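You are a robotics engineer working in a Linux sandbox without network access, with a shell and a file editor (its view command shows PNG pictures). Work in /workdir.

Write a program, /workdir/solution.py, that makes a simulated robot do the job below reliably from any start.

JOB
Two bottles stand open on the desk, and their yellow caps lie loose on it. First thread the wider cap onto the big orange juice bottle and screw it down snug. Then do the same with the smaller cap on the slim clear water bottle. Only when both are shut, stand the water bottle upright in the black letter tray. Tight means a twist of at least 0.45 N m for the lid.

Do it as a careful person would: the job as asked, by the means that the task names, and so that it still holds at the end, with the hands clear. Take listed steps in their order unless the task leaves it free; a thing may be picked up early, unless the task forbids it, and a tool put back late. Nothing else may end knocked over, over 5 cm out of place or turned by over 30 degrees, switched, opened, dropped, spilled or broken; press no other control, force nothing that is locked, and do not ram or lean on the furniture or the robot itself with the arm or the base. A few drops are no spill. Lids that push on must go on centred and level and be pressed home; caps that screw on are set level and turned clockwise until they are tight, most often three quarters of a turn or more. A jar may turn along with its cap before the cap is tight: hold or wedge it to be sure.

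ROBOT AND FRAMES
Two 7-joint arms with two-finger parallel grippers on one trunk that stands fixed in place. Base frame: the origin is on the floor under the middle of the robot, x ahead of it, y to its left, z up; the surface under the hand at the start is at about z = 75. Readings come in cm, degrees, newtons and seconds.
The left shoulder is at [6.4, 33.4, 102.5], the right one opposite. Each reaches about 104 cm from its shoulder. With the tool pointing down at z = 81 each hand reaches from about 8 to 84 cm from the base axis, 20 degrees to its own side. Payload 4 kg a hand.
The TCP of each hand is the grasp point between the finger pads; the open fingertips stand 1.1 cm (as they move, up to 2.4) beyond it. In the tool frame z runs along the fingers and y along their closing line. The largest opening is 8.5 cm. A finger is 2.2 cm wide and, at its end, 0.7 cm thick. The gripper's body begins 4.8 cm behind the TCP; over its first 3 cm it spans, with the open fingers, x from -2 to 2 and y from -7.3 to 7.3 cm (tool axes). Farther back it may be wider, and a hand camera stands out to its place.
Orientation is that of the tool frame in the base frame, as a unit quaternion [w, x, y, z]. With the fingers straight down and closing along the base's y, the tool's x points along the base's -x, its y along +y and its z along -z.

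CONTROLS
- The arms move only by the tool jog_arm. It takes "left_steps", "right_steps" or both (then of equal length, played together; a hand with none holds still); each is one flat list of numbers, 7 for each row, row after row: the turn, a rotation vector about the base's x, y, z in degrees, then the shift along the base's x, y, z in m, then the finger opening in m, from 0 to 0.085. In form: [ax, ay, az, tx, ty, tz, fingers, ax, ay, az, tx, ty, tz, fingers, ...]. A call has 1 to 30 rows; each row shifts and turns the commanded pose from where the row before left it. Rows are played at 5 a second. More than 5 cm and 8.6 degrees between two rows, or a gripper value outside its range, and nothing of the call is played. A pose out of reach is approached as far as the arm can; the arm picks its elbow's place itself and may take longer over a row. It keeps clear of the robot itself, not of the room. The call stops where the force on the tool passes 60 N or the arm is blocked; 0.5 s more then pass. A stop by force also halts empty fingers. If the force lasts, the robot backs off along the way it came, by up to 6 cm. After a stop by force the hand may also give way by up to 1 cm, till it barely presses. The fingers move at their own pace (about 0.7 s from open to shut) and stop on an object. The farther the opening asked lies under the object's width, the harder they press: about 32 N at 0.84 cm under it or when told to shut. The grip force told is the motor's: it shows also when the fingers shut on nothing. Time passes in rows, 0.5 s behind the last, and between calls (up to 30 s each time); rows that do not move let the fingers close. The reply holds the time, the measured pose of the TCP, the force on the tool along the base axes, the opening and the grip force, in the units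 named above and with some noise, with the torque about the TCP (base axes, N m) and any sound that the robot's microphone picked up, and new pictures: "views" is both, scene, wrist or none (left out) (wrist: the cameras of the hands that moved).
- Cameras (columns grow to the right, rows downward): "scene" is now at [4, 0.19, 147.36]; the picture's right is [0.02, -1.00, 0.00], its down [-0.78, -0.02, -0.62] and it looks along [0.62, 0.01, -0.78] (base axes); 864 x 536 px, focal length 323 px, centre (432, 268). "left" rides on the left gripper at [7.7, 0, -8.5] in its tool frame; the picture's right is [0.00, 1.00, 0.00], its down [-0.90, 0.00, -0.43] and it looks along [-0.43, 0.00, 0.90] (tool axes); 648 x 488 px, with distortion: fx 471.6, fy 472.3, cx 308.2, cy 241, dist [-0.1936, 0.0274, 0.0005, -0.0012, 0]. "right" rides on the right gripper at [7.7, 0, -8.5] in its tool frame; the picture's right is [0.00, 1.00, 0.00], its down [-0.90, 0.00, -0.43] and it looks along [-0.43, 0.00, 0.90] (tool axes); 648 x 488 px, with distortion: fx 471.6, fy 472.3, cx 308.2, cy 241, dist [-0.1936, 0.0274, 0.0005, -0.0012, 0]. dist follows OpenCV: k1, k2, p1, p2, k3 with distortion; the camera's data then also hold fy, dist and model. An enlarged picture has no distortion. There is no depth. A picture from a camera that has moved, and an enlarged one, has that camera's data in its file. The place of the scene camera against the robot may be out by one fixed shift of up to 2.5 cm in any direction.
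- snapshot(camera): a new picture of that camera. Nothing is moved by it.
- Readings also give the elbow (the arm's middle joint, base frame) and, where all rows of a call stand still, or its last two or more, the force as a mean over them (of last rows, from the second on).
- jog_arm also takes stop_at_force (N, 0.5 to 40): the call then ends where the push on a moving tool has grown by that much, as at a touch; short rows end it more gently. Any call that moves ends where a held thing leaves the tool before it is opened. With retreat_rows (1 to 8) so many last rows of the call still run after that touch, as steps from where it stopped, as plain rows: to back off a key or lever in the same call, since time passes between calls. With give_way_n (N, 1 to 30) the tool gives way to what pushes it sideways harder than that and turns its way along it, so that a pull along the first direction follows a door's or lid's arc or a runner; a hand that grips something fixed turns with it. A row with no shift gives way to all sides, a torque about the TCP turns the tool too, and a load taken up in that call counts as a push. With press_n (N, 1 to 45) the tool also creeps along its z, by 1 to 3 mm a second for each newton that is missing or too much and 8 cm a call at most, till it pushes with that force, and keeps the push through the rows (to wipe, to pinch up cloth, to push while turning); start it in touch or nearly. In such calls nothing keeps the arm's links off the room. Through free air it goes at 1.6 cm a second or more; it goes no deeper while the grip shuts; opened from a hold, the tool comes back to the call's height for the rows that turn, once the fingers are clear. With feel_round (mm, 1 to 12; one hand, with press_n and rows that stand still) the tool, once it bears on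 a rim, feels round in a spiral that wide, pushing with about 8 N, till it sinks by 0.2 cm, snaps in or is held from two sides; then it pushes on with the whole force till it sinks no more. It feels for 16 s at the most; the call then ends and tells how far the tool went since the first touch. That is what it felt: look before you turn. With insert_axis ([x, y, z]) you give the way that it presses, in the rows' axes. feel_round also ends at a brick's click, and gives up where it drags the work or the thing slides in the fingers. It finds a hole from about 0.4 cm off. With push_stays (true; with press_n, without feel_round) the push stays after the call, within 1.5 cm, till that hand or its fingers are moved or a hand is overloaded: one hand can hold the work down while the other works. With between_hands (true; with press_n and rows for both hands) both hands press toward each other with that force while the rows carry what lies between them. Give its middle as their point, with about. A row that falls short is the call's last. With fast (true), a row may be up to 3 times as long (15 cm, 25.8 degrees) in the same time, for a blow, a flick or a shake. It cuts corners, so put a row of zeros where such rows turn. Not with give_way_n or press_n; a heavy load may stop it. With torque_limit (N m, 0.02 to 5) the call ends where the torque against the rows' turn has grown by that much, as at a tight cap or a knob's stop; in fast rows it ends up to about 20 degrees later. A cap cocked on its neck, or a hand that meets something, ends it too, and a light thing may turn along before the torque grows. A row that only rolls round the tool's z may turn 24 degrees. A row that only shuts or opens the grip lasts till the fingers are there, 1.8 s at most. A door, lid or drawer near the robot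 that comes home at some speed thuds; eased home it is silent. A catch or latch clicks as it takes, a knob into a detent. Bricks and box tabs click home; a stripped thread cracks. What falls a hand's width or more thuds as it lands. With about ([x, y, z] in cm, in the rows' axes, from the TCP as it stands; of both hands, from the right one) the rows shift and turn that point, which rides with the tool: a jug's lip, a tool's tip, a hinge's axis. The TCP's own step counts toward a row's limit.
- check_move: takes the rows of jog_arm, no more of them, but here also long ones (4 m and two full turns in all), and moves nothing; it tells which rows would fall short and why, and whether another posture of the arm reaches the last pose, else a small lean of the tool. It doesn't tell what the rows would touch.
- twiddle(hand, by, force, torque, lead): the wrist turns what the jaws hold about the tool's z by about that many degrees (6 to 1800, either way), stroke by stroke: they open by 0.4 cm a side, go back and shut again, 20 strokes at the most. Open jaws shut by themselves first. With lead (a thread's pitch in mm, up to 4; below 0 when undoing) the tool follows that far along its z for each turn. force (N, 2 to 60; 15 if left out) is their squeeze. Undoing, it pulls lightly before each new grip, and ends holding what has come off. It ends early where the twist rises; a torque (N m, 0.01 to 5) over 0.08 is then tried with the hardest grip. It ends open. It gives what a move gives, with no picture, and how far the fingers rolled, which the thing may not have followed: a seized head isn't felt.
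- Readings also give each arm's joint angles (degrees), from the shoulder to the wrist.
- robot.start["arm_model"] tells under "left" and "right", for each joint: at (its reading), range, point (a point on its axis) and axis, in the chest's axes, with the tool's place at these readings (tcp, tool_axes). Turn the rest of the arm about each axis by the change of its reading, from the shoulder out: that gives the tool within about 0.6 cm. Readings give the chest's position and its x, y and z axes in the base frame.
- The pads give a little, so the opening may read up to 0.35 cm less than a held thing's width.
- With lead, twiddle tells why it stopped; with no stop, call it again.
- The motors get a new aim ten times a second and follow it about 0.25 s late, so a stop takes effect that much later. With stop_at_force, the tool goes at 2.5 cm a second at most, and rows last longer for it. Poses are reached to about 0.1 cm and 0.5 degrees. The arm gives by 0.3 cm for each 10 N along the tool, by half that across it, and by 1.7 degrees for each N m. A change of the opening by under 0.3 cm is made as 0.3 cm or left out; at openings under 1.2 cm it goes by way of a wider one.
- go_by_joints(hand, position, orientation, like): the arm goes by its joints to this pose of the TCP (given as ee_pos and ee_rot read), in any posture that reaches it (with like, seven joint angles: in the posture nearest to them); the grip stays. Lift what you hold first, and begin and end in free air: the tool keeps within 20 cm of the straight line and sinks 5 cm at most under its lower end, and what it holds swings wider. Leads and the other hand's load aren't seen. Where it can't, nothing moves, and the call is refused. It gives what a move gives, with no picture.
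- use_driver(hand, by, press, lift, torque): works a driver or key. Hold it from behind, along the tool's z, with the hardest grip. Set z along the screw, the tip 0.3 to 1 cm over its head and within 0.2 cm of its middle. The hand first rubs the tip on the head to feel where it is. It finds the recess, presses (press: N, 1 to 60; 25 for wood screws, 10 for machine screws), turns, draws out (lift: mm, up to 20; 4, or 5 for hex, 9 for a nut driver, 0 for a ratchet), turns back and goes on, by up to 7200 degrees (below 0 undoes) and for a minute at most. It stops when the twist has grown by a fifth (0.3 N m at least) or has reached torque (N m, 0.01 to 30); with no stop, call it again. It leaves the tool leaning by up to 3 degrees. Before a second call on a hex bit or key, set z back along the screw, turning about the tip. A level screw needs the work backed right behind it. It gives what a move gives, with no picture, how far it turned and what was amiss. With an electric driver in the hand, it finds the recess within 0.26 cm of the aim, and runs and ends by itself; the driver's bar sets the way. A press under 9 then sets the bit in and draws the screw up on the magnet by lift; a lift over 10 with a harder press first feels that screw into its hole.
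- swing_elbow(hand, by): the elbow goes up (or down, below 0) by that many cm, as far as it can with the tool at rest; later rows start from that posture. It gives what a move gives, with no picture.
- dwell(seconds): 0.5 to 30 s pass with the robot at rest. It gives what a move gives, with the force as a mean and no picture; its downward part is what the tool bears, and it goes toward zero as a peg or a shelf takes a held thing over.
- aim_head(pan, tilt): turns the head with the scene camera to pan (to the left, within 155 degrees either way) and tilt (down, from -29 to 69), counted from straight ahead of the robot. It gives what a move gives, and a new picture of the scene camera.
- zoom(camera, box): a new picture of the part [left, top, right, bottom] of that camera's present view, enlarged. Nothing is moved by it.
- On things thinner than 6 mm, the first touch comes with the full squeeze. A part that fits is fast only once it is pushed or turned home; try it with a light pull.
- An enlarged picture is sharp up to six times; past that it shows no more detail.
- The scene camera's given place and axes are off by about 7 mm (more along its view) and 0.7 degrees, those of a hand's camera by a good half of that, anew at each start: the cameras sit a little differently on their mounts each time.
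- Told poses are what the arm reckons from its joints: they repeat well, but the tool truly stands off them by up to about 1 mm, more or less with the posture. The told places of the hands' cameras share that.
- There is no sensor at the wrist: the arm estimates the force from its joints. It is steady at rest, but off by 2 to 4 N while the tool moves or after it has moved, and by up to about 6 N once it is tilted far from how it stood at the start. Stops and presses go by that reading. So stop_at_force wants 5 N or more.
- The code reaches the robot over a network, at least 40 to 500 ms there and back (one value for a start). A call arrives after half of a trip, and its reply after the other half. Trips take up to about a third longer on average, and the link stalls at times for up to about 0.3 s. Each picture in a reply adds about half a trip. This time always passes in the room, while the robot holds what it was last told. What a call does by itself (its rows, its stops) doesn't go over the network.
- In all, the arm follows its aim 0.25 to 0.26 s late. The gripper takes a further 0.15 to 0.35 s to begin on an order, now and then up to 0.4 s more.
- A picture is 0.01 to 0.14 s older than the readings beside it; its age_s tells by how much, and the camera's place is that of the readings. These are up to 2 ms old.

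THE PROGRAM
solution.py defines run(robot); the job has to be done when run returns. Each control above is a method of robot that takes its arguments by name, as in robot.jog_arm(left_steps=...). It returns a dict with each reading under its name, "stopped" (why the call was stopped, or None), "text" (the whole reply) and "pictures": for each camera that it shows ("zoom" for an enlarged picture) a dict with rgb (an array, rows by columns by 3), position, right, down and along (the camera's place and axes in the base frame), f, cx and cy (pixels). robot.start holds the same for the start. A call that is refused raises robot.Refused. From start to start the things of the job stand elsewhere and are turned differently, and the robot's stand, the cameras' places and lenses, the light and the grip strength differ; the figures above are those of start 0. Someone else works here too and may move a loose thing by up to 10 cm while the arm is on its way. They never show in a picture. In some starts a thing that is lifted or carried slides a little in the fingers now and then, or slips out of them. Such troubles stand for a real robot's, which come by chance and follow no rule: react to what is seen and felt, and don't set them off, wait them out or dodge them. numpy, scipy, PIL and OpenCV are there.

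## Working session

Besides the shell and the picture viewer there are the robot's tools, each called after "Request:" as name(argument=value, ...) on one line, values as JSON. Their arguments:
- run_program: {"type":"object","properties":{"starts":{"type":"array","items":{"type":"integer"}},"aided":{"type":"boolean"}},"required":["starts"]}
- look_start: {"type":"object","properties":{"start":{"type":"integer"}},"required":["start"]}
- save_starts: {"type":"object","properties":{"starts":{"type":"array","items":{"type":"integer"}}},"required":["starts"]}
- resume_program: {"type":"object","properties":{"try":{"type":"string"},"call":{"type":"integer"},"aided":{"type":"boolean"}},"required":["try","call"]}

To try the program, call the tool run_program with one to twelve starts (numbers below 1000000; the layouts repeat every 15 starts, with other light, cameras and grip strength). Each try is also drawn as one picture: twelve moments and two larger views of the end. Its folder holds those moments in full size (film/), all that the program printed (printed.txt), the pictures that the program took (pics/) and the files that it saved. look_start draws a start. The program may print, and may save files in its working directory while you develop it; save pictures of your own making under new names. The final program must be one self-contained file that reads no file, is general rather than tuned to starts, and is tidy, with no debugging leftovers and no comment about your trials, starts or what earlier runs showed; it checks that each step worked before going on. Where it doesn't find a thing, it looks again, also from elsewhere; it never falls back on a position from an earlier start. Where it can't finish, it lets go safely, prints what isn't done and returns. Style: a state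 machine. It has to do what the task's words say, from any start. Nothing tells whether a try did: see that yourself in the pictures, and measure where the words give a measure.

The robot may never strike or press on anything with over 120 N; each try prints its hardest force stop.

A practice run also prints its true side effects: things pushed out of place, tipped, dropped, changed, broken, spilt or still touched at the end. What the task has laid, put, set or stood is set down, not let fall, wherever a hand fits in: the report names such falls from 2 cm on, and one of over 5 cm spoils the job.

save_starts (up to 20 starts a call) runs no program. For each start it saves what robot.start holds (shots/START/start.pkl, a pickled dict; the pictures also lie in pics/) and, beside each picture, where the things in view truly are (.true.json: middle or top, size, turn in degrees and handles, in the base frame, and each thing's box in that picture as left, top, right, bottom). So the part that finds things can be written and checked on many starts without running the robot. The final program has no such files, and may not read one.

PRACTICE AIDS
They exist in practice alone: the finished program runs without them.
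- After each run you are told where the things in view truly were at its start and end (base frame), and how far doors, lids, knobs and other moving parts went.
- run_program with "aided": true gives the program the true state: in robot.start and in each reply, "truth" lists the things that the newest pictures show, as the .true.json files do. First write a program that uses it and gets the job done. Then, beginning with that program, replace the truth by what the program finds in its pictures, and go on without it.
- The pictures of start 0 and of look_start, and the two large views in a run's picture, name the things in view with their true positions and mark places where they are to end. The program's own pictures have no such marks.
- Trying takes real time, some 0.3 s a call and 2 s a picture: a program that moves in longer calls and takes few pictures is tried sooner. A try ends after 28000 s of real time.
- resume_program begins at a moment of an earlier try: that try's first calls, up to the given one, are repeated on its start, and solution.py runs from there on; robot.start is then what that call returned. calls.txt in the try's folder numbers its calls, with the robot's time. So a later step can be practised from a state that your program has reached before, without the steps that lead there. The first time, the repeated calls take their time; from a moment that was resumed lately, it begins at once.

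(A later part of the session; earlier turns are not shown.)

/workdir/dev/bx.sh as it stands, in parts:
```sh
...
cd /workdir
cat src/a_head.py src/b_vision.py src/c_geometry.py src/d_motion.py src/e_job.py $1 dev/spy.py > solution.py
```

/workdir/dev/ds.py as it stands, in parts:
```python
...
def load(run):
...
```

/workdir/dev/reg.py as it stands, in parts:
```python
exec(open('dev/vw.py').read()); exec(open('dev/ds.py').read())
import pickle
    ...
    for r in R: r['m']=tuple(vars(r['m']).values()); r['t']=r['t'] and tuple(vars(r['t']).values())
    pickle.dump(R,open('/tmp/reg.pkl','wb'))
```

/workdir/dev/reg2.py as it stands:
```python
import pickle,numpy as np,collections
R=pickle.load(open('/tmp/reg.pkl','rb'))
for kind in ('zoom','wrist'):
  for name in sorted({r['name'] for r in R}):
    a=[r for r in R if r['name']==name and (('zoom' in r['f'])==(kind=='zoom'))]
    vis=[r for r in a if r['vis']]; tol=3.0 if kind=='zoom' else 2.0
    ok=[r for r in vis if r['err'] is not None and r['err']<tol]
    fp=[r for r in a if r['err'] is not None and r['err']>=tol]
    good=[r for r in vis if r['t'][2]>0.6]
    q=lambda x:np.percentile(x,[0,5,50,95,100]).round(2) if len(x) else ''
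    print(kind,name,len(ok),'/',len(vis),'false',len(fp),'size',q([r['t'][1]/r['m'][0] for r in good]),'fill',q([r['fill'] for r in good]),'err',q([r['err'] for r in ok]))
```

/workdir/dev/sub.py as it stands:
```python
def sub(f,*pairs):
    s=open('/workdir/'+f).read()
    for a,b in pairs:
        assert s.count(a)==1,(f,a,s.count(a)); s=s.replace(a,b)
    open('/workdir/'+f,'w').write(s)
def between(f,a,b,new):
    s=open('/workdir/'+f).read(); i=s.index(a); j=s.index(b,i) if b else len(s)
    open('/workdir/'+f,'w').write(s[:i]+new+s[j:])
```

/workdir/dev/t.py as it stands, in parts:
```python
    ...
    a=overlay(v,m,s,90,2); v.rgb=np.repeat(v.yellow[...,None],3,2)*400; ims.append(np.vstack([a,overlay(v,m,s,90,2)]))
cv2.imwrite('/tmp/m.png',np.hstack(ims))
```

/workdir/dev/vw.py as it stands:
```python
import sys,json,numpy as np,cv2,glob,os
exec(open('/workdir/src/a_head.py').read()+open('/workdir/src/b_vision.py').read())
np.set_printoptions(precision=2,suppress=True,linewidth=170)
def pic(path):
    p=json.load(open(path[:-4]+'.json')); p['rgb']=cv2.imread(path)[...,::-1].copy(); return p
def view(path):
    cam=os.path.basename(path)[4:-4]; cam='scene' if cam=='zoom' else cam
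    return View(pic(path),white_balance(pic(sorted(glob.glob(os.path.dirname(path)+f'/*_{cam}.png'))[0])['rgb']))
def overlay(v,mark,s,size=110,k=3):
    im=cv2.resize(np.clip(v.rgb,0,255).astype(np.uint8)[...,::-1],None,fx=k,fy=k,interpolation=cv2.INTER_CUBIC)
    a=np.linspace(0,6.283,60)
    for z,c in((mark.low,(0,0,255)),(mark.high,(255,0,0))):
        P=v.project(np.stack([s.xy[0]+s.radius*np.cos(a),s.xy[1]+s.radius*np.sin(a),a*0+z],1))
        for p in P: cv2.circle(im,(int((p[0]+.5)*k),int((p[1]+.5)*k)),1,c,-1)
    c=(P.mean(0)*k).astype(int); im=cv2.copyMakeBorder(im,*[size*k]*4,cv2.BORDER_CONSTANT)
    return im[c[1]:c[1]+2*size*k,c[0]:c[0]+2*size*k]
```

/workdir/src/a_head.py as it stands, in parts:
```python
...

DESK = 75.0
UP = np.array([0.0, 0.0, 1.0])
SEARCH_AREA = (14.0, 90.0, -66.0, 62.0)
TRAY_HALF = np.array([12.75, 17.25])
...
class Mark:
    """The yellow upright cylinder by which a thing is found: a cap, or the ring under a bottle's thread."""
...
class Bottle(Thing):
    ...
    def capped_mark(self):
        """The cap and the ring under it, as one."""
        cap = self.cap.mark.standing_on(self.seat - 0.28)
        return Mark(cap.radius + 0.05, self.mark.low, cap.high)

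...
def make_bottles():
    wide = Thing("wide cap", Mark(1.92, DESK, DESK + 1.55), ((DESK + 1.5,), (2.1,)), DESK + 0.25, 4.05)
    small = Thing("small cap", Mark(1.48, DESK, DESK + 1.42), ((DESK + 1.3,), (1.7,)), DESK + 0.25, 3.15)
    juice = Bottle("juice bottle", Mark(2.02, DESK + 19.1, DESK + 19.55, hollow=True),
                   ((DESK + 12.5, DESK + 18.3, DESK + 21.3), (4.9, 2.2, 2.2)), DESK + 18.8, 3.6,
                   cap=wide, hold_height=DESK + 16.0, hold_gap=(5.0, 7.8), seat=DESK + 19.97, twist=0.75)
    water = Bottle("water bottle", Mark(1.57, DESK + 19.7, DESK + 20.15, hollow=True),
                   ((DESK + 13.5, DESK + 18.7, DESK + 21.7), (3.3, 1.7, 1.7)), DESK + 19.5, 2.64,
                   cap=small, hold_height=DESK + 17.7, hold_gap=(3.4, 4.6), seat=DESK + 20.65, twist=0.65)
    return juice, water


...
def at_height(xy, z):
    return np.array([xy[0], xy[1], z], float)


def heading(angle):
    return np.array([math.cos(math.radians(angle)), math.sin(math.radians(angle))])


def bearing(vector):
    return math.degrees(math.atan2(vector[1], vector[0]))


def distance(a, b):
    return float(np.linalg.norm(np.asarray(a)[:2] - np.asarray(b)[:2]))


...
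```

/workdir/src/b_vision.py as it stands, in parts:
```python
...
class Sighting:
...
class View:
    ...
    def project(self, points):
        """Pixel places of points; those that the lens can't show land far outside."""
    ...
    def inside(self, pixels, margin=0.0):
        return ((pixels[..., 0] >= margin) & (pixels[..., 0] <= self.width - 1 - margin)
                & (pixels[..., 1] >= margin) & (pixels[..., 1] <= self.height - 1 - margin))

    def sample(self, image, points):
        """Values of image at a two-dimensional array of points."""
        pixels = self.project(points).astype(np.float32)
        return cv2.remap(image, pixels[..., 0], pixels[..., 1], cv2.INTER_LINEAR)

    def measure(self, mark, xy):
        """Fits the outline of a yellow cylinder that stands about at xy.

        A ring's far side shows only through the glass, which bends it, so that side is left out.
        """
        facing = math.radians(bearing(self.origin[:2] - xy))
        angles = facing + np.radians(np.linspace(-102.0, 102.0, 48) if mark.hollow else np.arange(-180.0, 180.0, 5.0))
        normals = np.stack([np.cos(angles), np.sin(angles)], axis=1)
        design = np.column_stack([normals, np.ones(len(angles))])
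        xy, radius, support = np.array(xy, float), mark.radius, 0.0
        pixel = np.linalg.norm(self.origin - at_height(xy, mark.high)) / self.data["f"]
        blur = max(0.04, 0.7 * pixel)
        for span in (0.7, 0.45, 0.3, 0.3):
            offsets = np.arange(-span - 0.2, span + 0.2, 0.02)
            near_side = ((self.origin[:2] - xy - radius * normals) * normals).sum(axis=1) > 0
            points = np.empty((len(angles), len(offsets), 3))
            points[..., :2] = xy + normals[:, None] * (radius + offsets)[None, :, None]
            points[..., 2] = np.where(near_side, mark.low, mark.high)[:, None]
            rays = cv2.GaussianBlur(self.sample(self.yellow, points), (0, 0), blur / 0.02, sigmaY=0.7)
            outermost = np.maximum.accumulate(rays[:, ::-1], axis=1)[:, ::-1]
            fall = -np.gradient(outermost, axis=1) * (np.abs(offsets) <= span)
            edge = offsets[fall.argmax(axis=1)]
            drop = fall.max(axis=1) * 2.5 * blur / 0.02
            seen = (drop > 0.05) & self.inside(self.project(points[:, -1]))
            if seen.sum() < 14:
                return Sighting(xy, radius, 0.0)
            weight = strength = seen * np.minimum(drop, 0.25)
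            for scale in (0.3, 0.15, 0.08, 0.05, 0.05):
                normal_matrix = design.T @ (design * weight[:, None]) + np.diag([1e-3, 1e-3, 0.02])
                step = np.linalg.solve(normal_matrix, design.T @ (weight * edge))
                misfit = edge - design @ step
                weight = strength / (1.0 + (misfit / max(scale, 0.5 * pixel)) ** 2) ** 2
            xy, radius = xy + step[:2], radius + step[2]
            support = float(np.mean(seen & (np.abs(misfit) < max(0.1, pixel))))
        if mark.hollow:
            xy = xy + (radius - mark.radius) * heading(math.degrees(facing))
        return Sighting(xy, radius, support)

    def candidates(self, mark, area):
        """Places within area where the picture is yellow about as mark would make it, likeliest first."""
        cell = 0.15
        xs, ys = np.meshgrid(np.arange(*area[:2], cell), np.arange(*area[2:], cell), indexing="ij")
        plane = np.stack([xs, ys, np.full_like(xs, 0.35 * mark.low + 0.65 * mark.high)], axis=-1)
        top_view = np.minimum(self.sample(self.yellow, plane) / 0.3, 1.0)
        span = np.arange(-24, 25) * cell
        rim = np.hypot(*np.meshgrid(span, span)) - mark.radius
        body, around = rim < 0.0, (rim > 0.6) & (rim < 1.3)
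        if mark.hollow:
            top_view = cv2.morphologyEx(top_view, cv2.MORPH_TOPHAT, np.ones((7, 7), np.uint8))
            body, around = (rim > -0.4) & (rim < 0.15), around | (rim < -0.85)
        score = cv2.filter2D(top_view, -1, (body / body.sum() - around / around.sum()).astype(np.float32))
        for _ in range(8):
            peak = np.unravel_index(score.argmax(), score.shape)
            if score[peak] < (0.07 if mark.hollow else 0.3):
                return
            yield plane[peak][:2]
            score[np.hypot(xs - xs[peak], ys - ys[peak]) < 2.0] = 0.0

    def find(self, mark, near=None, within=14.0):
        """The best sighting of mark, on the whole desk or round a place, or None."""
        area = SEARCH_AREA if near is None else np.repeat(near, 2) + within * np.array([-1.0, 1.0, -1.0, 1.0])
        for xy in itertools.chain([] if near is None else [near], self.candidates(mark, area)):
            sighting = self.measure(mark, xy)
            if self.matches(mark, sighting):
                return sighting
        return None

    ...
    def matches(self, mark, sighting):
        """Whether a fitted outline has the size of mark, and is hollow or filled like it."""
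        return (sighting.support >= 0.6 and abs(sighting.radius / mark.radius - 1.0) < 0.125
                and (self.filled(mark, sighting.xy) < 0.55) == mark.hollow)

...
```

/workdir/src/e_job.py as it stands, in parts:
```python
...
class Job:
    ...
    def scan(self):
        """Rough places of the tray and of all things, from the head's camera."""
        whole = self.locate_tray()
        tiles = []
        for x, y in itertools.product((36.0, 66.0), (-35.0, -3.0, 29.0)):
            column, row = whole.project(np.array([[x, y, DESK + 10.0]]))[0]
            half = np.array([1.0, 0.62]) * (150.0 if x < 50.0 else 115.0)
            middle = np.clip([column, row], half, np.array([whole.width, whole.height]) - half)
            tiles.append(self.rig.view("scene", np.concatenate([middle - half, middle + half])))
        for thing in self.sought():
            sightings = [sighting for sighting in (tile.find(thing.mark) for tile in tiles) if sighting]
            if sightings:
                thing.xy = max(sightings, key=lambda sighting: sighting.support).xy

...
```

```bash
cd /workdir && cat > dev/reg3.py <<'E'
exec(open('dev/vw.py').read())
import pickle
R=pickle.load(open('/tmp/reg.pkl','rb'))
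bad=[r for r in R if r['vis'] and (r['err'] is None or r['err']>3)]
seen=set(); ims=[]
for r in bad:
    k=(r['f'].split('/')[1],r['name'],r['state'],round(r['d']/2),round(r['el']/3))
    if k in seen: continue
    seen.add(k); v=view(r['f']); m=Mark(*r['m']); s=Sighting(*r['t'])
    im=overlay(v,m,s,95,1).copy()
    for i,t in enumerate((r['f'][5:].replace('/pics','').replace('start',''),r['name'],f"r{s.radius/m.radius:.2f} s{s.support:.2f} f{r['fill']:.2f} {r['state']}")):
        cv2.putText(im,t,(2,10+12*i),0,0.36,(255,255,0),1)
    ims.append(im)
print(len(bad),len(ims)); ims=ims[:54]
ims+=[np.zeros_like(ims[0])]*(-len(ims)%9)
cv2.imwrite('/tmp/m.png',np.vstack([np.hstack(ims[i:i+9]) for i in range(0,len(ims),9)]))
for r in R:
    if not r['vis'] and r['err'] is not None and r['err']>3: print('FP',r['f'],r['name'],round(r['err'],1))
E
python3 dev/reg3.py | head -14
```

```text
49 25
FP runs/015_start0/pics/006_zoom.png juice bottle 65.4
FP runs/015_start0/pics/007_zoom.png juice bottle 65.5
FP runs/015_start0/pics/040_zoom.png juice bottle 65.5
FP runs/015_start0/pics/041_zoom.png juice bottle 65.5
FP runs/015_start0/pics/074_zoom.png juice bottle 65.4
FP runs/015_start0/pics/075_zoom.png juice bottle 65.5
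FP runs/015_start0/pics/107_zoom.png juice bottle 65.4
FP runs/015_start0/pics/108_zoom.png juice bottle 65.5
FP runs/016_start0/pics/006_zoom.png juice bottle 65.4
FP runs/016_start0/pics/007_zoom.png juice bottle 65.5
FP runs/021_start3/pics/006_zoom.png juice bottle 68.7
FP runs/021_start3/pics/007_zoom.png juice bottle 68.6
FP runs/021_start4/pics/007_zoom.png juice bottle 61.7
```

View /tmp/m.png

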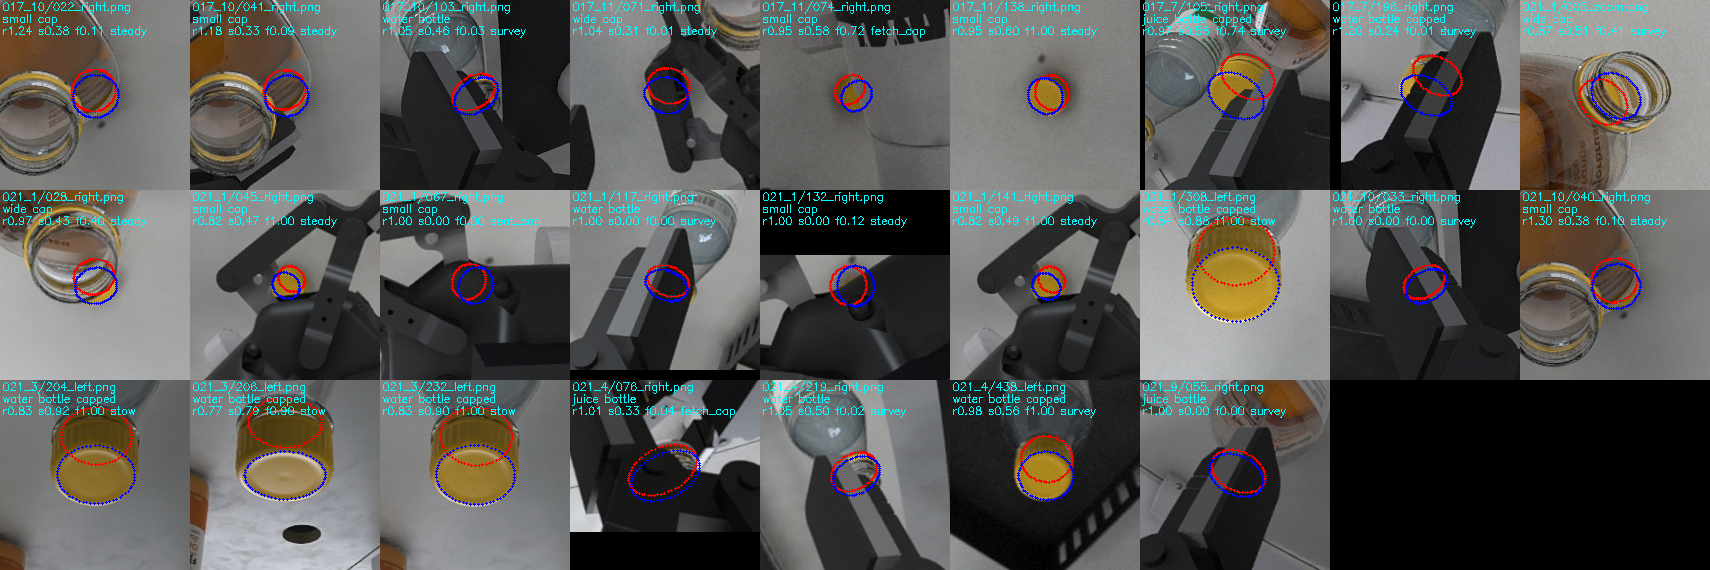

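```bash
cd /workdir && cat > dev/t.py <<'E'
exec(open('dev/vw.py').read())
J,W=make_bottles()
ims=[]
for f,m,xy in (('runs/015_start0/pics/006_zoom.png',J.mark,None),('runs/021_start3/pics/006_zoom.png',J.mark,None),('runs/021_start4/pics/007_zoom.png',J.mark,None),
   ('runs/021_start4/pics/438_left.png',W.capped_mark,(57.1,20.3)),('runs/017_start11/pics/138_right.png',W.cap.mark,(35,-10))):
    v=view(f); s=v.find(m) if xy is None else v.measure(m,np.array(xy)); print(f,s)
    a=overlay(v,m,s,90,2); v.rgb=np.repeat(v.yellow[...,None],3,2)*400; ims.append(np.vstack([a,overlay(v,m,s,90,2)]))
cv2.imwrite('/tmp/m.png',np.hstack(ims))
E
python3 dev/t.py
```

```text
runs/015_start0/pics/006_zoom.png Sighting(xy=array([19.36, 12.81]), radius=np.float64(2.127113107796333), support=0.8125)
runs/021_start3/pics/006_zoom.png Sighting(xy=array([17.81, 17.96]), radius=np.float64(1.8839763672335303), support=0.7291666666666666)
runs/021_start4/pics/007_zoom.png Sighting(xy=array([16.24, 13.02]), radius=np.float64(2.0278187898350772), support=0.8125)
runs/021_start4/pics/438_left.png Sighting(xy=array([57.3 , 19.81]), radius=np.float64(1.494770465793275), support=0.5555555555555556)
runs/017_start11/pics/138_right.png Sighting(xy=array([ 35.28, -10.02]), radius=np.float64(1.4062303220985186), support=0.5972222222222222)
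```

View /tmp/m.png

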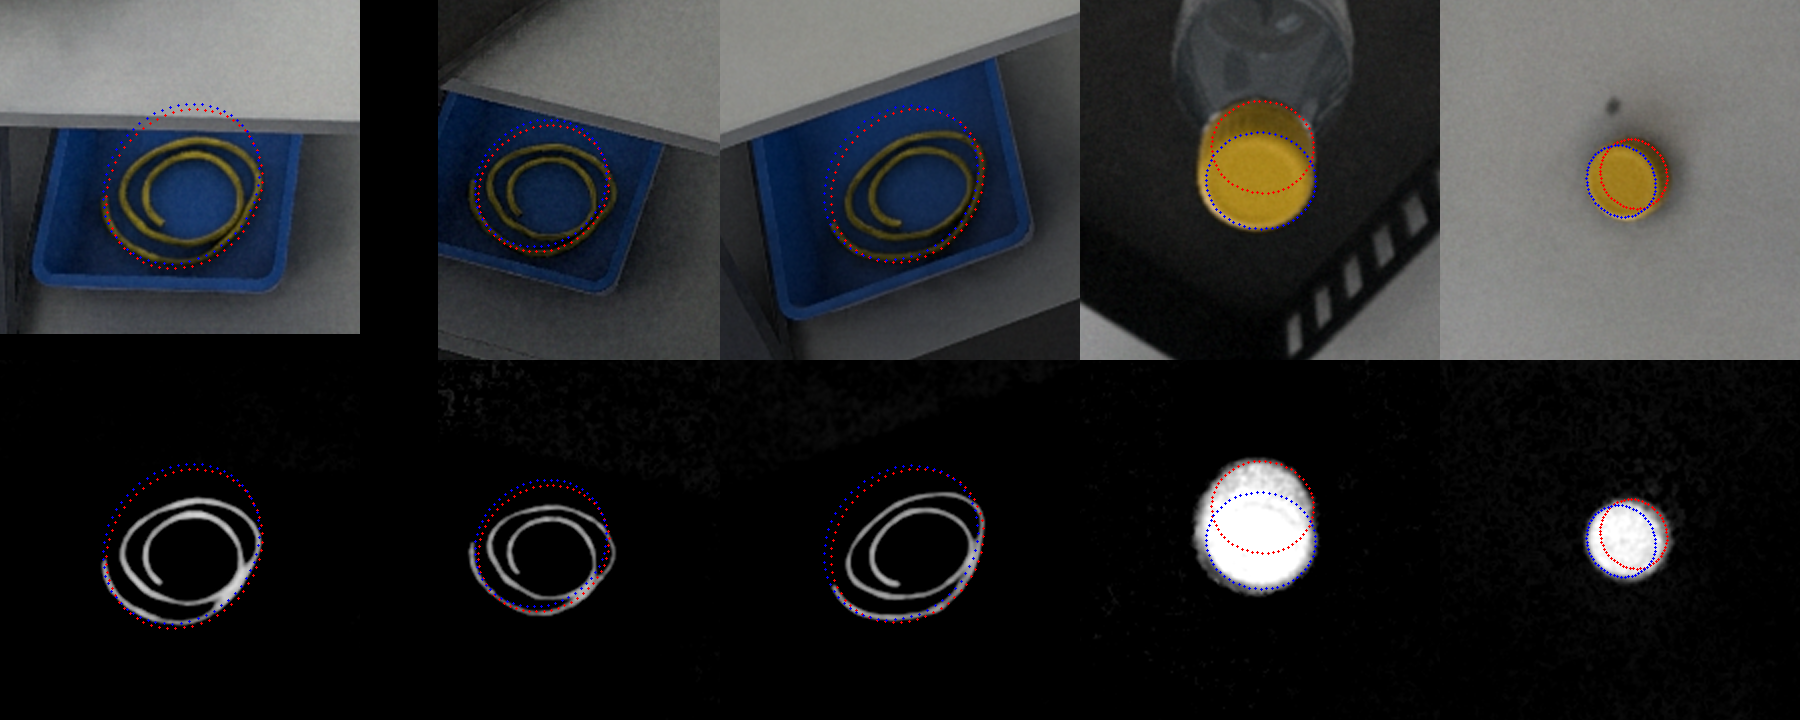

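```bash
cd /workdir && python3 - <<'E'
import sys; sys.path.insert(0,'dev')
from sub import *
sub('src/a_head.py',
("Mark(1.92, DESK, DESK + 1.55)","Mark(1.93, DESK, DESK + 1.45)"),
("Mark(1.48, DESK, DESK + 1.42)","Mark(1.49, DESK, DESK + 1.3)"),
("Mark(cap.radius + 0.05, self.mark.low, cap.high)","Mark(cap.radius + 0.05, self.seat - 0.8, cap.high)"))
between('src/b_vision.py',"    def measure(self","    def candidates(",'''    def measure(self, mark, xy):
        """Fits the outline of a yellow cylinder that stands about at xy.

        A ring's far side shows only through the glass, which bends it, so that side is left out.
        A cap may seem a little taller or flatter than it is without that telling on its radius.
        """
        facing = bearing(self.origin[:2] - xy)
        round_it = np.radians(np.linspace(-102.0, 102.0, 48) if mark.hollow else np.arange(-180.0, 180.0, 5.0))
        normals = np.stack([np.cos(round_it + math.radians(facing)), np.sin(round_it + math.radians(facing))], axis=1)
        slant = 0.0 if mark.hollow else distance(self.origin, xy) / max(self.origin[2] - mark.high, 1.0)
        design = np.column_stack([normals, np.ones(len(normals)), slant * np.abs(np.cos(round_it))])
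        xy, radius, support = np.array(xy, float), mark.radius, 0.0
        pixel = np.linalg.norm(self.origin - at_height(xy, mark.high)) / self.data["f"]
        blur = max(0.04, 0.7 * pixel)
        for span in np.array([0.7, 0.45, 0.3, 0.3]) + 0.2 * min(slant, 3.0):
            offsets = np.arange(-span - 0.2, span + 0.2, 0.02)
            near_side = ((self.origin[:2] - xy - radius * normals) * normals).sum(axis=1) > 0
            points = np.empty((len(normals), len(offsets), 3))
            points[..., :2] = xy + normals[:, None] * (radius + offsets)[None, :, None]
            points[..., 2] = np.where(near_side, mark.low, mark.high)[:, None]
            rays = cv2.GaussianBlur(self.sample(self.yellow, points), (0, 0), blur / 0.02, sigmaY=0.7)
            outermost = np.maximum.accumulate(rays[:, ::-1], axis=1)[:, ::-1]
            fall = -np.gradient(outermost, axis=1) * (np.abs(offsets) <= span)
            edge = offsets[fall.argmax(axis=1)]
            drop = fall.max(axis=1) * 2.5 * blur / 0.02
            seen = (drop > 0.05) & self.inside(self.project(points[:, -1]))
            if seen.sum() < 14:
                return Sighting(xy, radius, 0.0)
            weight = strength = seen * np.minimum(drop, 0.25)
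            for scale in (0.3, 0.15, 0.08, 0.05, 0.05):
                normal_matrix = design.T @ (design * weight[:, None]) + np.diag([1e-3, 1e-3, 0.02, 0.05])
                step = np.linalg.solve(normal_matrix, design.T @ (weight * edge))
                misfit = edge - design @ step
                weight = strength / (1.0 + (misfit / max(scale * (1.0 + 0.5 * slant), 0.5 * pixel)) ** 2) ** 2
            xy, radius = xy + step[:2], radius + step[2]
            support = float(np.mean(seen & (np.abs(misfit) < max(0.1 + 0.05 * slant, pixel))))
        if mark.hollow:
            xy = xy + (radius - mark.radius) * heading(facing)
        return Sighting(xy, radius, support)

''')
sub('src/b_vision.py',
("""            if self.matches(mark, sighting):
                return sighting
""","""            if sighting.support >= (0.85 if near is None else 0.6) and self.matches(mark, sighting):
                return sighting
"""),
("""        return (sighting.support >= 0.6 and abs(sighting.radius / mark.radius - 1.0) < 0.125
""","""        return (abs(sighting.radius / mark.radius - 1.0) < 0.125
"""))
sub('dev/reg2.py',("'fill',q([r['fill'] for r in good])","'sup',q([r['t'][2] for r in good])"))
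E
python3 dev/reg.py; python3 dev/reg2.py; python3 dev/reg3.py | head
```

```text
zoom juice bottle 20 / 20 false 3 size [0.98 0.98 1.02 1.03 1.03] sup [0.94 0.94 0.99 1.   1.  ] err [0.12 0.13 1.77 2.46 2.47]
zoom juice bottle capped 31 / 32 false 0 size [0.93 0.94 0.95 0.99 0.99] sup [0.86 0.86 0.97 1.   1.  ] err [0.19 0.2  0.68 1.54 1.54]
zoom small cap 40 / 41 false 0 size [0.96 0.96 0.99 1.01 1.01] sup [0.9  0.92 0.95 1.   1.  ] err [0.33 0.35 1.42 1.87 1.87]
zoom water bottle 71 / 75 false 0 size [1.   1.03 1.03 1.05 1.06] sup [0.73 0.74 1.   1.   1.  ] err [0.6  0.6  1.67 2.28 2.29]
zoom water bottle capped 20 / 20 false 0 size [0.9  0.92 0.99 1.02 1.03] sup [0.85 0.87 1.   1.   1.  ] err [0.4  0.4  1.62 2.28 2.29]
zoom wide cap 41 / 43 false 0 size [0.98 0.98 1.01 1.03 1.05] sup [0.64 0.8  1.   1.   1.  ] err [0.28 0.5  1.57 2.18 2.19]
wrist juice bottle 120 / 125 false 0 size [0.97 0.97 1.01 1.03 1.05] sup [0.85 0.92 1.   1.   1.  ] err [0.01 0.06 0.36 1.03 1.19]
wrist juice bottle capped 55 / 57 false 0 size [0.95 0.95 0.97 1.   1.01] sup [0.69 0.94 1.   1.   1.  ] err [0.09 0.13 0.49 0.99 1.07]
wrist small cap 113 / 138 false 0 size [0.85 0.95 0.99 1.06 1.08] sup [0.61 0.81 0.99 1.   1.  ] err [0.01 0.13 0.34 0.92 1.07]
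wrist water bottle 118 / 134 false 0 size [0.94 0.98 1.02 1.05 1.08] sup [0.75 0.88 1.   1.   1.  ] err [0.01 0.11 0.33 1.03 1.18]
wrist water bottle capped 56 / 73 false 0 size [0.89 0.9  0.98 1.09 1.14] sup [0.67 0.7  1.   1.   1.  ] err [0.1  0.13 0.36 1.   1.04]
wrist wide cap 62 / 68 false 0 size [0.94 0.98 1.   1.03 1.05] sup [0.89 0.92 1.   1.   1.  ] err [0.04 0.1  0.3  0.91 1.09]
79 31
FP runs/015_start0/pics/041_zoom.png juice bottle 65.5
FP runs/015_start0/pics/075_zoom.png juice bottle 65.5
FP runs/015_start0/pics/108_zoom.png juice bottle 65.5
```

View /tmp/m.png

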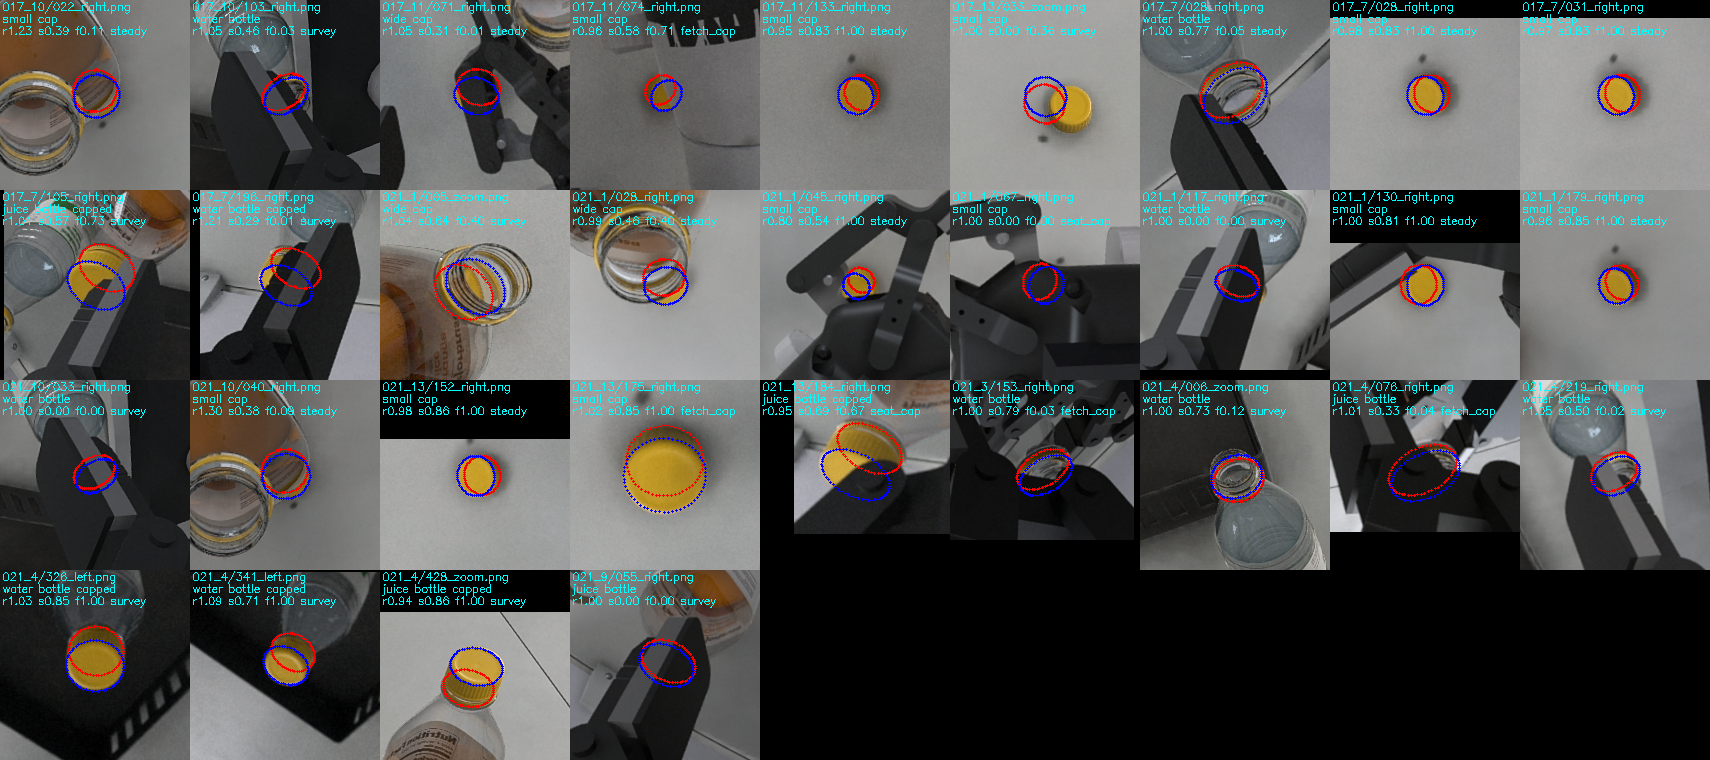

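```bash
cd /workdir && python3 - <<'E'
import sys; sys.path.insert(0,'dev')
from sub import *
sub('src/b_vision.py',
("if sighting.support >= (0.85 if near is None else 0.6) and self.matches(mark, sighting):","if self.matches(mark, sighting):"),
("        return (abs(sighting.radius / mark.radius - 1.0) < 0.125\n","        return (sighting.support >= 0.6 and abs(sighting.radius / mark.radius - 1.0) < 0.15\n"),
("max(0.1 + 0.05 * slant, pixel)","max(0.1 if mark.hollow else 0.14 + 0.05 * slant, pixel)"))
sub('src/e_job.py',
("""            sightings = [sighting for sighting in (tile.find(thing.mark) for tile in tiles) if sighting]
""","""            sightings = [sighting for sighting in (tile.find(thing.mark) for tile in tiles)
                         if sighting and sighting.xy[0] > DESK_FRONT + thing.radius]
"""))
sub('src/a_head.py',("DESK = 75.0\n","DESK = 75.0\nDESK_FRONT = 17.0\n"))
E
python3 dev/reg.py; python3 dev/reg2.py; python3 dev/reg3.py | cut -d' ' -f3- | sort | uniq -c | sort -rn | head; python3 - <<'E'
import pickle
for r in pickle.load(open('/tmp/reg.pkl','rb')):
    if r['vis'] and r['t'][2]>.6 and abs(r['t'][1]/r['m'][0]-1)>0.09: print(r['f'],r['name'],r['state'],round(r['t'][1]/r['m'][0],2),round(r['d']),round(r['el']))
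E
```

```text
zoom juice bottle 20 / 20 false 23 size [0.98 0.98 1.02 1.03 1.03] sup [0.94 0.94 0.99 1.   1.  ] err [0.12 0.13 1.77 2.46 2.47]
zoom juice bottle capped 32 / 32 false 0 size [0.93 0.94 0.95 0.99 0.99] sup [0.88 0.89 0.99 1.   1.  ] err [0.19 0.19 0.68 1.54 1.54]
zoom small cap 41 / 41 false 0 size [0.96 0.96 0.99 1.01 1.01] sup [0.9  0.93 0.97 1.   1.  ] err [0.33 0.35 1.42 1.87 1.87]
zoom water bottle 75 / 75 false 0 size [1.   1.03 1.03 1.05 1.06] sup [0.73 0.74 1.   1.   1.  ] err [0.12 0.49 1.66 2.27 2.29]
zoom water bottle capped 20 / 20 false 0 size [0.9  0.92 0.99 1.02 1.03] sup [0.86 0.87 1.   1.   1.  ] err [0.4  0.4  1.62 2.28 2.29]
zoom wide cap 41 / 43 false 0 size [0.98 0.98 1.01 1.03 1.05] sup [0.67 0.83 1.   1.   1.  ] err [0.28 0.5  1.57 2.18 2.19]
wrist juice bottle 120 / 125 false 0 size [0.97 0.97 1.01 1.03 1.05] sup [0.85 0.92 1.   1.   1.  ] err [0.01 0.06 0.36 1.03 1.19]
wrist juice bottle capped 56 / 57 false 4 size [0.95 0.95 0.97 1.   1.01] sup [0.69 0.97 1.   1.   1.  ] err [0.09 0.13 0.49 0.99 1.07]
wrist small cap 128 / 138 false 0 size [0.8  0.95 0.99 1.06 1.08] sup [0.62 0.85 1.   1.   1.  ] err [0.01 0.13 0.34 0.92 1.07]
wrist water bottle 124 / 134 false 0 size [0.94 0.98 1.02 1.05 1.08] sup [0.75 0.88 1.   1.   1.  ] err [0.01 0.11 0.34 1.02 1.18]
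wrist water bottle capped 72 / 73 false 1 size [0.89 0.9  0.98 1.09 1.14] sup [0.76 0.79 1.   1.   1.  ] err [0.1  0.13 0.54 0.99 1.04]
wrist wide cap 62 / 68 false 0 size [0.94 0.98 1.   1.03 1.05] sup [0.92 0.94 1.   1.   1.  ] err [0.04 0.1  0.3  0.91 1.09]
      8 juice bottle 66.5
      6 juice bottle 65.5
      4 juice bottle 65.4
      2 juice bottle capped 62.2
      2 juice bottle capped 62.1
      1 water bottle capped 17.9
      1 juice bottle 69.8
      1 juice bottle 69.7
      1 juice bottle 68.7
      1 juice bottle 68.6
runs/017_start7/pics/193_zoom.png water bottle capped survey 0.9 77 40
runs/021_start1/pics/045_right.png small cap steady 0.8 42 59
runs/021_start1/pics/141_right.png small cap steady 0.85 42 59
runs/021_start3/pics/206_left.png water bottle capped stow 0.9 15 34
runs/021_start3/pics/234_left.png water bottle capped stow 0.89 15 34
runs/021_start3/pics/261_left.png water bottle capped stow 0.9 15 34
runs/021_start3/pics/295_left.png water bottle capped stow 0.9 15 34
runs/021_start3/pics/322_left.png water bottle capped stow 0.9 15 34
runs/021_start4/pics/379_left.png water bottle capped survey 1.1 37 52
runs/021_start4/pics/417_left.png water bottle capped survey 1.12 37 52
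runs/021_start4/pics/457_left.png water bottle capped survey 1.14 37 52
runs/021_start4/pics/496_left.png water bottle capped survey 1.12 37 52
```

```bash
cd /workdir && for s in 021_start1; do awk '/screw_down/{f=1} /let_go|recover/{f=0} f' runs/$s/log.txt | sed -E 's/ q=\[[^]]*\]//; s/jog_arm //; s/\|\| stopped in row/STOP/' | cut -c1-205; done
```

```text
>>> [114 s] screw_down
#58 {'press_n': 8, 'torque_limit': 0.3} t=116.1 right n=7 p=[27.35, -19.89, 97.38] g=4.05/28.1 F=[2.0, 2.9, 7.6] Tz=0.08 (l [27.27, -20.13, 91.11] 6.37 Fz=16.6 Tz=0.29)
      truth #58 lid4.1 [27.3, -20.2, 95.6] yaw -172.0 tilt 0
#59 {'press_n': 8, 'torque_limit': 0.3} t=118.2 right n=7 p=[27.46, -19.96, 97.31] g=4.05/27.8 F=[4.9, 0.2, 5.6] Tz=-0.15 (l [27.22, -20.07, 91.12] 6.37 Fz=17.6 Tz=0.23)
      truth #59 lid4.1 [27.3, -20.1, 95.6] yaw 132.0 tilt 1
#60 {'press_n': 8, 'torque_limit': 0.3} t=120.4 right n=7 p=[27.62, -20.08, 97.26] g=4.08/28.4 F=[0.9, 0.0, -0.2] Tz=0.06 (l [27.3, -20.07, 91.09] 6.37 Fz=14.8 Tz=0.51) STOP 5 (right hand): the torque grew
      truth #60 lid4.1 [27.4, -20.1, 95.5] yaw 98.0 tilt 0
>>> [120 s] tighten
#61 {} t=121.7 right n=3 p=[27.62, -20.08, 97.26] g=4.08/28.3 F=[0.8, -2.0, 0.3] Tz=0.12 (l [27.3, -20.06, 91.1] 6.37 Fz=15.4 Tz=0.45)
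#62 {} t=122.8 right n=3 p=[27.63, -20.1, 97.25] g=4.08/27.9 F=[2.4, -1.2, -0.8] Tz=-0.01 (l [27.31, -20.06, 91.09] 6.37 Fz=16.5 Tz=0.23)
      truth #62 lid4.1 [27.4, -20.1, 95.5] yaw 93.0 tilt 0
#63 {} t=124.2 right n=3 p=[27.61, -20.07, 97.25] g=4.08/27.8 F=[2.8, -3.0, -0.1] Tz=0.0 (l [27.3, -20.03, 91.1] 6.37 Fz=16.5 Tz=0.23)
#64 {} t=125.3 right n=3 p=[27.6, -20.09, 97.25] g=4.08/27.5 F=[2.4, -2.8, -0.2] Tz=0.01 (l [27.3, -20.04, 91.1] 6.37 Fz=16.5 Tz=0.19)
      truth #64 lid4.1 [27.4, -20.1, 95.5] yaw 87.0 tilt 0
#65 {} t=126.5 right n=3 p=[27.62, -20.13, 97.24] g=4.08/27.7 F=[0.9, -2.6, 0.1] Tz=0.03 (l [27.31, -20.06, 91.1] 6.37 Fz=16.0 Tz=0.44)
#66 {} t=127.8 right n=3 p=[27.61, -20.11, 97.24] g=4.08/27.9 F=[2.3, -2.4, 0.0] Tz=0.13 (l [27.3, -20.04, 91.1] 6.37 Fz=15.6 Tz=0.51)
      truth #66 lid4.1 [27.4, -20.1, 95.5] yaw 81.0 tilt 0
#67 {} t=129.0 right n=3 p=[27.61, -20.11, 97.24] g=4.08/27.5 F=[1.9, -2.3, 0.0] Tz=0.09 (l [27.3, -20.03, 91.1] 6.37 Fz=17.4 Tz=0.39)
#68 {} t=130.2 right n=3 p=[27.6, -20.14, 97.22] g=4.08/27.1 F=[2.1, -1.3, -0.6] Tz=0.03 (l [27.31, -20.06, 91.1] 6.37 Fz=16.5 Tz=0.59)
      truth #68 lid4.1 [27.4, -20.1, 95.5] yaw 74.0 tilt 0
#69 {} t=131.4 right n=3 p=[27.57, -20.08, 97.22] g=4.08/27.3 F=[2.4, -2.7, -0.9] Tz=-0.13 (l [27.29, -20.04, 91.1] 6.37 Fz=16.6 Tz=0.6)
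#70 {} t=132.6 right n=3 p=[27.57, -20.09, 97.22] g=4.08/28.1 F=[2.4, -2.8, -0.4] Tz=-0.03 (l [27.29, -20.04, 91.1] 6.37 Fz=17.6 Tz=0.37)
      truth #70 lid4.1 [27.4, -20.0, 95.5] yaw 68.0 tilt 0
#71 {} t=133.8 right n=3 p=[27.57, -20.13, 97.21] g=4.08/27.6 F=[1.7, -2.8, -0.4] Tz=-0.02 (l [27.29, -20.06, 91.09] 6.37 Fz=17.1 Tz=0.29)
#72 {} t=135.2 right n=3 p=[27.58, -20.14, 97.21] g=4.08/28.0 F=[1.7, -3.0, 0.1] Tz=-0.08 (l [27.3, -20.07, 91.09] 6.37 Fz=17.3 Tz=0.24)
      truth #72 lid4.1 [27.4, -20.1, 95.5] yaw 62.0 tilt 0
>>> tighten: the wide cap doesn't get tight
>>> [227 s] screw_down
#121 {'press_n': 8, 'torque_limit': 0.3} t=229.1 right n=7 p=[27.54, -20.11, 97.37] g=4.01/28.0 F=[-1.2, 0.0, 6.0] Tz=-0.06 (l [27.43, -20.13, 91.07] 6.4 Fz=19.1 Tz=0.62)
      truth #121 lid4.1 [27.5, -20.2, 95.4] yaw 7.0 tilt 0
#122 {'press_n': 8, 'torque_limit': 0.3} t=230.4 right n=7 p=[27.51, -20.16, 97.36] g=4.01/27.7 F=[-0.3, -1.6, -0.2] Tz=-0.41 (l [27.41, -20.13, 91.1] 6.4 Fz=18.1 Tz=0.89) STOP 4 (right hand): the torque g
      truth #122 lid4.1 [27.5, -20.2, 95.4] yaw -10.0 tilt 0
>>> [230 s] tighten
#123 {} t=231.6 right n=3 p=[27.52, -20.18, 97.36] g=4.01/27.6 F=[0.1, -2.0, 0.0] Tz=0.25 (l [27.42, -20.16, 91.1] 6.4 Fz=17.5 Tz=0.3)
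#124 {} t=232.8 right n=3 p=[27.53, -20.19, 97.36] g=4.01/27.2 F=[-2.7, -1.7, 0.5] Tz=0.56 (l [27.42, -20.17, 91.1] 6.4 Fz=17.8 Tz=-0.19)
      truth #124 lid4.1 [27.5, -20.2, 95.4] yaw -14.0 tilt 0
#125 {} t=234.0 right n=3 p=[27.53, -20.19, 97.36] g=4.01/27.3 F=[-1.8, -0.9, -0.1] Tz=0.68 (l [27.42, -20.17, 91.1] 6.4 Fz=17.7 Tz=-0.02)
#126 {} t=235.2 right n=3 p=[27.53, -20.19, 97.36] g=4.01/28.2 F=[-2.8, -0.8, -0.3] Tz=0.72 (l [27.42, -20.17, 91.1] 6.4 Fz=17.8 Tz=-0.23)
      truth #126 lid4.1 [27.5, -20.2, 95.4] yaw -19.0 tilt 0
#127 {} t=236.6 right n=3 p=[27.53, -20.2, 97.35] g=4.01/27.9 F=[-1.0, -1.1, 0.1] Tz=0.75 (l [27.42, -20.18, 91.1] 6.4 Fz=18.7 Tz=-0.33)
>>> The wide cap is on the juice bottle, tightened with 0.77 N m.
>>> [339 s] screw_down
#178 {'press_n': 8, 'torque_limit': 0.3} t=341.3 right n=7 p=[49.17, 6.06, 98.1] g=3.12/28.3 F=[-2.4, -2.1, 7.9] Tz=0.1 (l [48.95, 6.21, 92.69] 4.01 Fz=18.7 Tz=0.39)
      truth #178 lid3.2 [49.0, 6.2, 96.2] yaw 110.0 tilt 0
#179 {'press_n': 8, 'torque_limit': 0.3} t=343.4 right n=7 p=[49.09, 6.08, 98.05] g=3.12/27.8 F=[-3.2, -4.2, 8.1] Tz=-0.01 (l [49.06, 6.24, 92.71] 4.01 Fz=19.6 Tz=0.46)
      truth #179 lid3.2 [49.1, 6.2, 96.2] yaw 54.0 tilt 1
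#180 {'press_n': 8, 'torque_limit': 0.3} t=345.4 right n=7 p=[48.96, 6.19, 97.98] g=3.12/28.4 F=[-5.2, -1.9, 7.7] Tz=-0.05 (l [49.11, 6.21, 92.71] 4.01 Fz=19.5 Tz=0.31)
      truth #180 water [49.1, 6.2, 85.7] yaw 19.0 tilt 1
      truth #180 lid3.2 [49.2, 6.2, 96.1] yaw -2.0 tilt 1
#181 {'press_n': 8, 'torque_limit': 0.3} t=347.9 right n=7 p=[48.92, 6.31, 97.89] g=3.12/27.6 F=[-5.3, 0.5, 7.8] Tz=-0.09 (l [49.07, 6.15, 92.71] 4.01 Fz=18.1 Tz=0.48)
      truth #181 lid3.2 [49.1, 6.1, 96.1] yaw -58.0 tilt 1
#182 {'press_n': 8, 'torque_limit': 0.3} t=349.6 right n=7 p=[48.91, 6.32, 97.86] g=3.12/27.7 F=[1.1, 1.7, -1.1] Tz=-0.1 (l [48.99, 6.09, 92.7] 4.01 Fz=19.1 Tz=0.53) STOP 4 (right hand): the torque grew by
      truth #182 lid3.2 [49.0, 6.0, 96.0] yaw -85.0 tilt 1
>>> [350 s] tighten
#183 {} t=351.7 right n=3 p=[48.96, 6.33, 97.86] g=3.12/28.0 F=[-2.7, 1.9, 0.2] Tz=0.21 (l [49.02, 6.1, 92.7] 4.01 Fz=21.5 Tz=0.33)
#184 {} t=352.9 right n=3 p=[48.95, 6.31, 97.86] g=3.12/27.3 F=[-2.8, 2.4, -0.5] Tz=0.21 (l [49.0, 6.08, 92.71] 4.01 Fz=19.6 Tz=0.29)
      truth #184 lid3.2 [49.0, 6.0, 96.0] yaw -89.0 tilt 1
#185 {} t=354.1 right n=3 p=[48.96, 6.3, 97.86] g=3.12/27.6 F=[-2.4, 2.2, -0.6] Tz=0.17 (l [49.0, 6.07, 92.71] 4.01 Fz=19.2 Tz=0.28)
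#186 {} t=355.4 right n=3 p=[48.97, 6.31, 97.86] g=3.12/28.0 F=[-2.5, 1.1, -0.6] Tz=0.2 (l [49.01, 6.07, 92.71] 4.01 Fz=19.1 Tz=0.23)
      truth #186 lid3.2 [49.0, 6.0, 96.0] yaw -94.0 tilt 1
#187 {} t=356.6 right n=3 p=[48.98, 6.34, 97.88] g=3.12/27.0 F=[-0.8, 1.3, -1.3] Tz=0.14 (l [49.02, 5.99, 92.7] 3.95 Fz=18.8 Tz=0.16)
#188 {} t=357.8 right n=3 p=[49.03, 6.33, 97.88] g=3.12/27.7 F=[-0.1, 3.0, -1.4] Tz=0.26 (l [49.06, 5.91, 92.73] 3.91 Fz=19.7 Tz=0.13)
      truth #188 water [49.1, 6.1, 85.7] yaw 14.0 tilt 0
      truth #188 lid3.2 [49.1, 6.0, 96.0] yaw -99.0 tilt 0
#189 {} t=359.0 right n=3 p=[49.03, 6.36, 97.86] g=3.12/28.1 F=[0.2, 2.0, -1.3] Tz=0.29 (l [49.06, 5.93, 92.72] 3.91 Fz=19.5 Tz=0.15)
#190 {} t=360.2 right n=3 p=[49.02, 6.35, 97.86] g=3.12/27.6 F=[1.4, 2.3, -1.6] Tz=0.36 (l [49.04, 5.9, 92.73] 3.91 Fz=20.4 Tz=0.07)
      truth #190 lid3.2 [49.1, 6.0, 96.0] yaw -104.0 tilt 0
#191 {} t=361.4 right n=3 p=[49.02, 6.34, 97.86] g=3.12/27.9 F=[1.4, 1.2, -1.8] Tz=0.29 (l [49.02, 5.88, 92.73] 3.91 Fz=20.2 Tz=-0.05)
#192 {} t=362.6 right n=3 p=[49.01, 6.34, 97.86] g=3.12/27.6 F=[0.9, 2.8, -1.4] Tz=0.24 (l [49.01, 5.87, 92.73] 3.91 Fz=20.6 Tz=-0.03)
      truth #192 lid3.2 [49.0, 6.0, 96.0] yaw -109.0 tilt 1
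#193 {} t=363.8 right n=3 p=[49.04, 6.37, 97.85] g=3.12/27.6 F=[1.2, 2.2, -0.9] Tz=0.25 (l [49.02, 5.88, 92.73] 3.91 Fz=19.8 Tz=-0.01)
#194 {} t=365.0 right n=3 p=[49.03, 6.34, 97.85] g=3.12/27.3 F=[0.5, 1.9, -1.9] Tz=0.37 (l [48.99, 5.8, 92.72] 3.91 Fz=19.2 Tz=0.04)
      truth #194 water [49.1, 6.0, 85.7] yaw 10.0 tilt 0
      truth #194 lid3.2 [49.0, 6.0, 96.0] yaw -114.0 tilt 1
>>> tighten: the small cap doesn't get tight
>>> [455 s] screw_down
#244 {'press_n': 8, 'torque_limit': 0.3} t=456.1 right n=7 p=[49.24, 5.93, 97.93] g=3.12/27.7 F=[-0.6, 1.7, 0.0] Tz=-0.4 (l [49.14, 5.81, 92.75] 3.91 Fz=18.2 Tz=0.82) STOP 2 (right hand): the torque grew b
>>> [456 s] tighten
#245 {} t=457.3 right n=3 p=[49.24, 5.94, 97.93] g=3.12/28.0 F=[0.2, 3.0, -0.2] Tz=0.29 (l [49.14, 5.82, 92.75] 3.91 Fz=20.9 Tz=0.25)
#246 {} t=458.5 right n=3 p=[49.26, 5.91, 97.93] g=3.12/27.1 F=[0.6, 1.7, -0.3] Tz=0.56 (l [49.15, 5.79, 92.75] 3.91 Fz=21.2 Tz=0.04)
#247 {} t=459.7 right n=3 p=[49.24, 5.96, 97.93] g=3.12/27.6 F=[-1.7, 0.0, -0.4] Tz=0.49 (l [49.1, 5.74, 92.72] 3.91 Fz=20.9 Tz=0.05)
#248 {} t=460.9 right n=3 p=[49.32, 5.97, 97.94] g=3.12/27.6 F=[-0.1, 3.7, -0.1] Tz=0.38 (l [49.15, 5.7, 92.72] 3.88 Fz=20.1 Tz=0.13)
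      truth #248 water [49.3, 6.0, 85.7] yaw 6.0 tilt 0
      truth #248 lid3.2 [49.3, 6.0, 96.0] yaw -119.0 tilt 0
#249 {} t=462.1 right n=3 p=[49.32, 5.94, 97.94] g=3.12/27.7 F=[0.3, 2.0, -0.1] Tz=0.46 (l [49.14, 5.64, 92.72] 3.88 Fz=20.2 Tz=-0.03)
#250 {} t=463.4 right n=3 p=[49.24, 5.94, 97.96] g=3.12/28.1 F=[-1.4, 2.9, -0.5] Tz=0.58 (l [49.07, 5.58, 92.72] 3.88 Fz=19.5 Tz=-0.22)
      truth #250 water [49.2, 5.9, 85.6] yaw 2.0 tilt 0
      truth #250 lid3.2 [49.2, 5.9, 96.0] yaw -123.0 tilt 0
>>> The small cap is on the water bottle, tightened with 0.69 N m.
```

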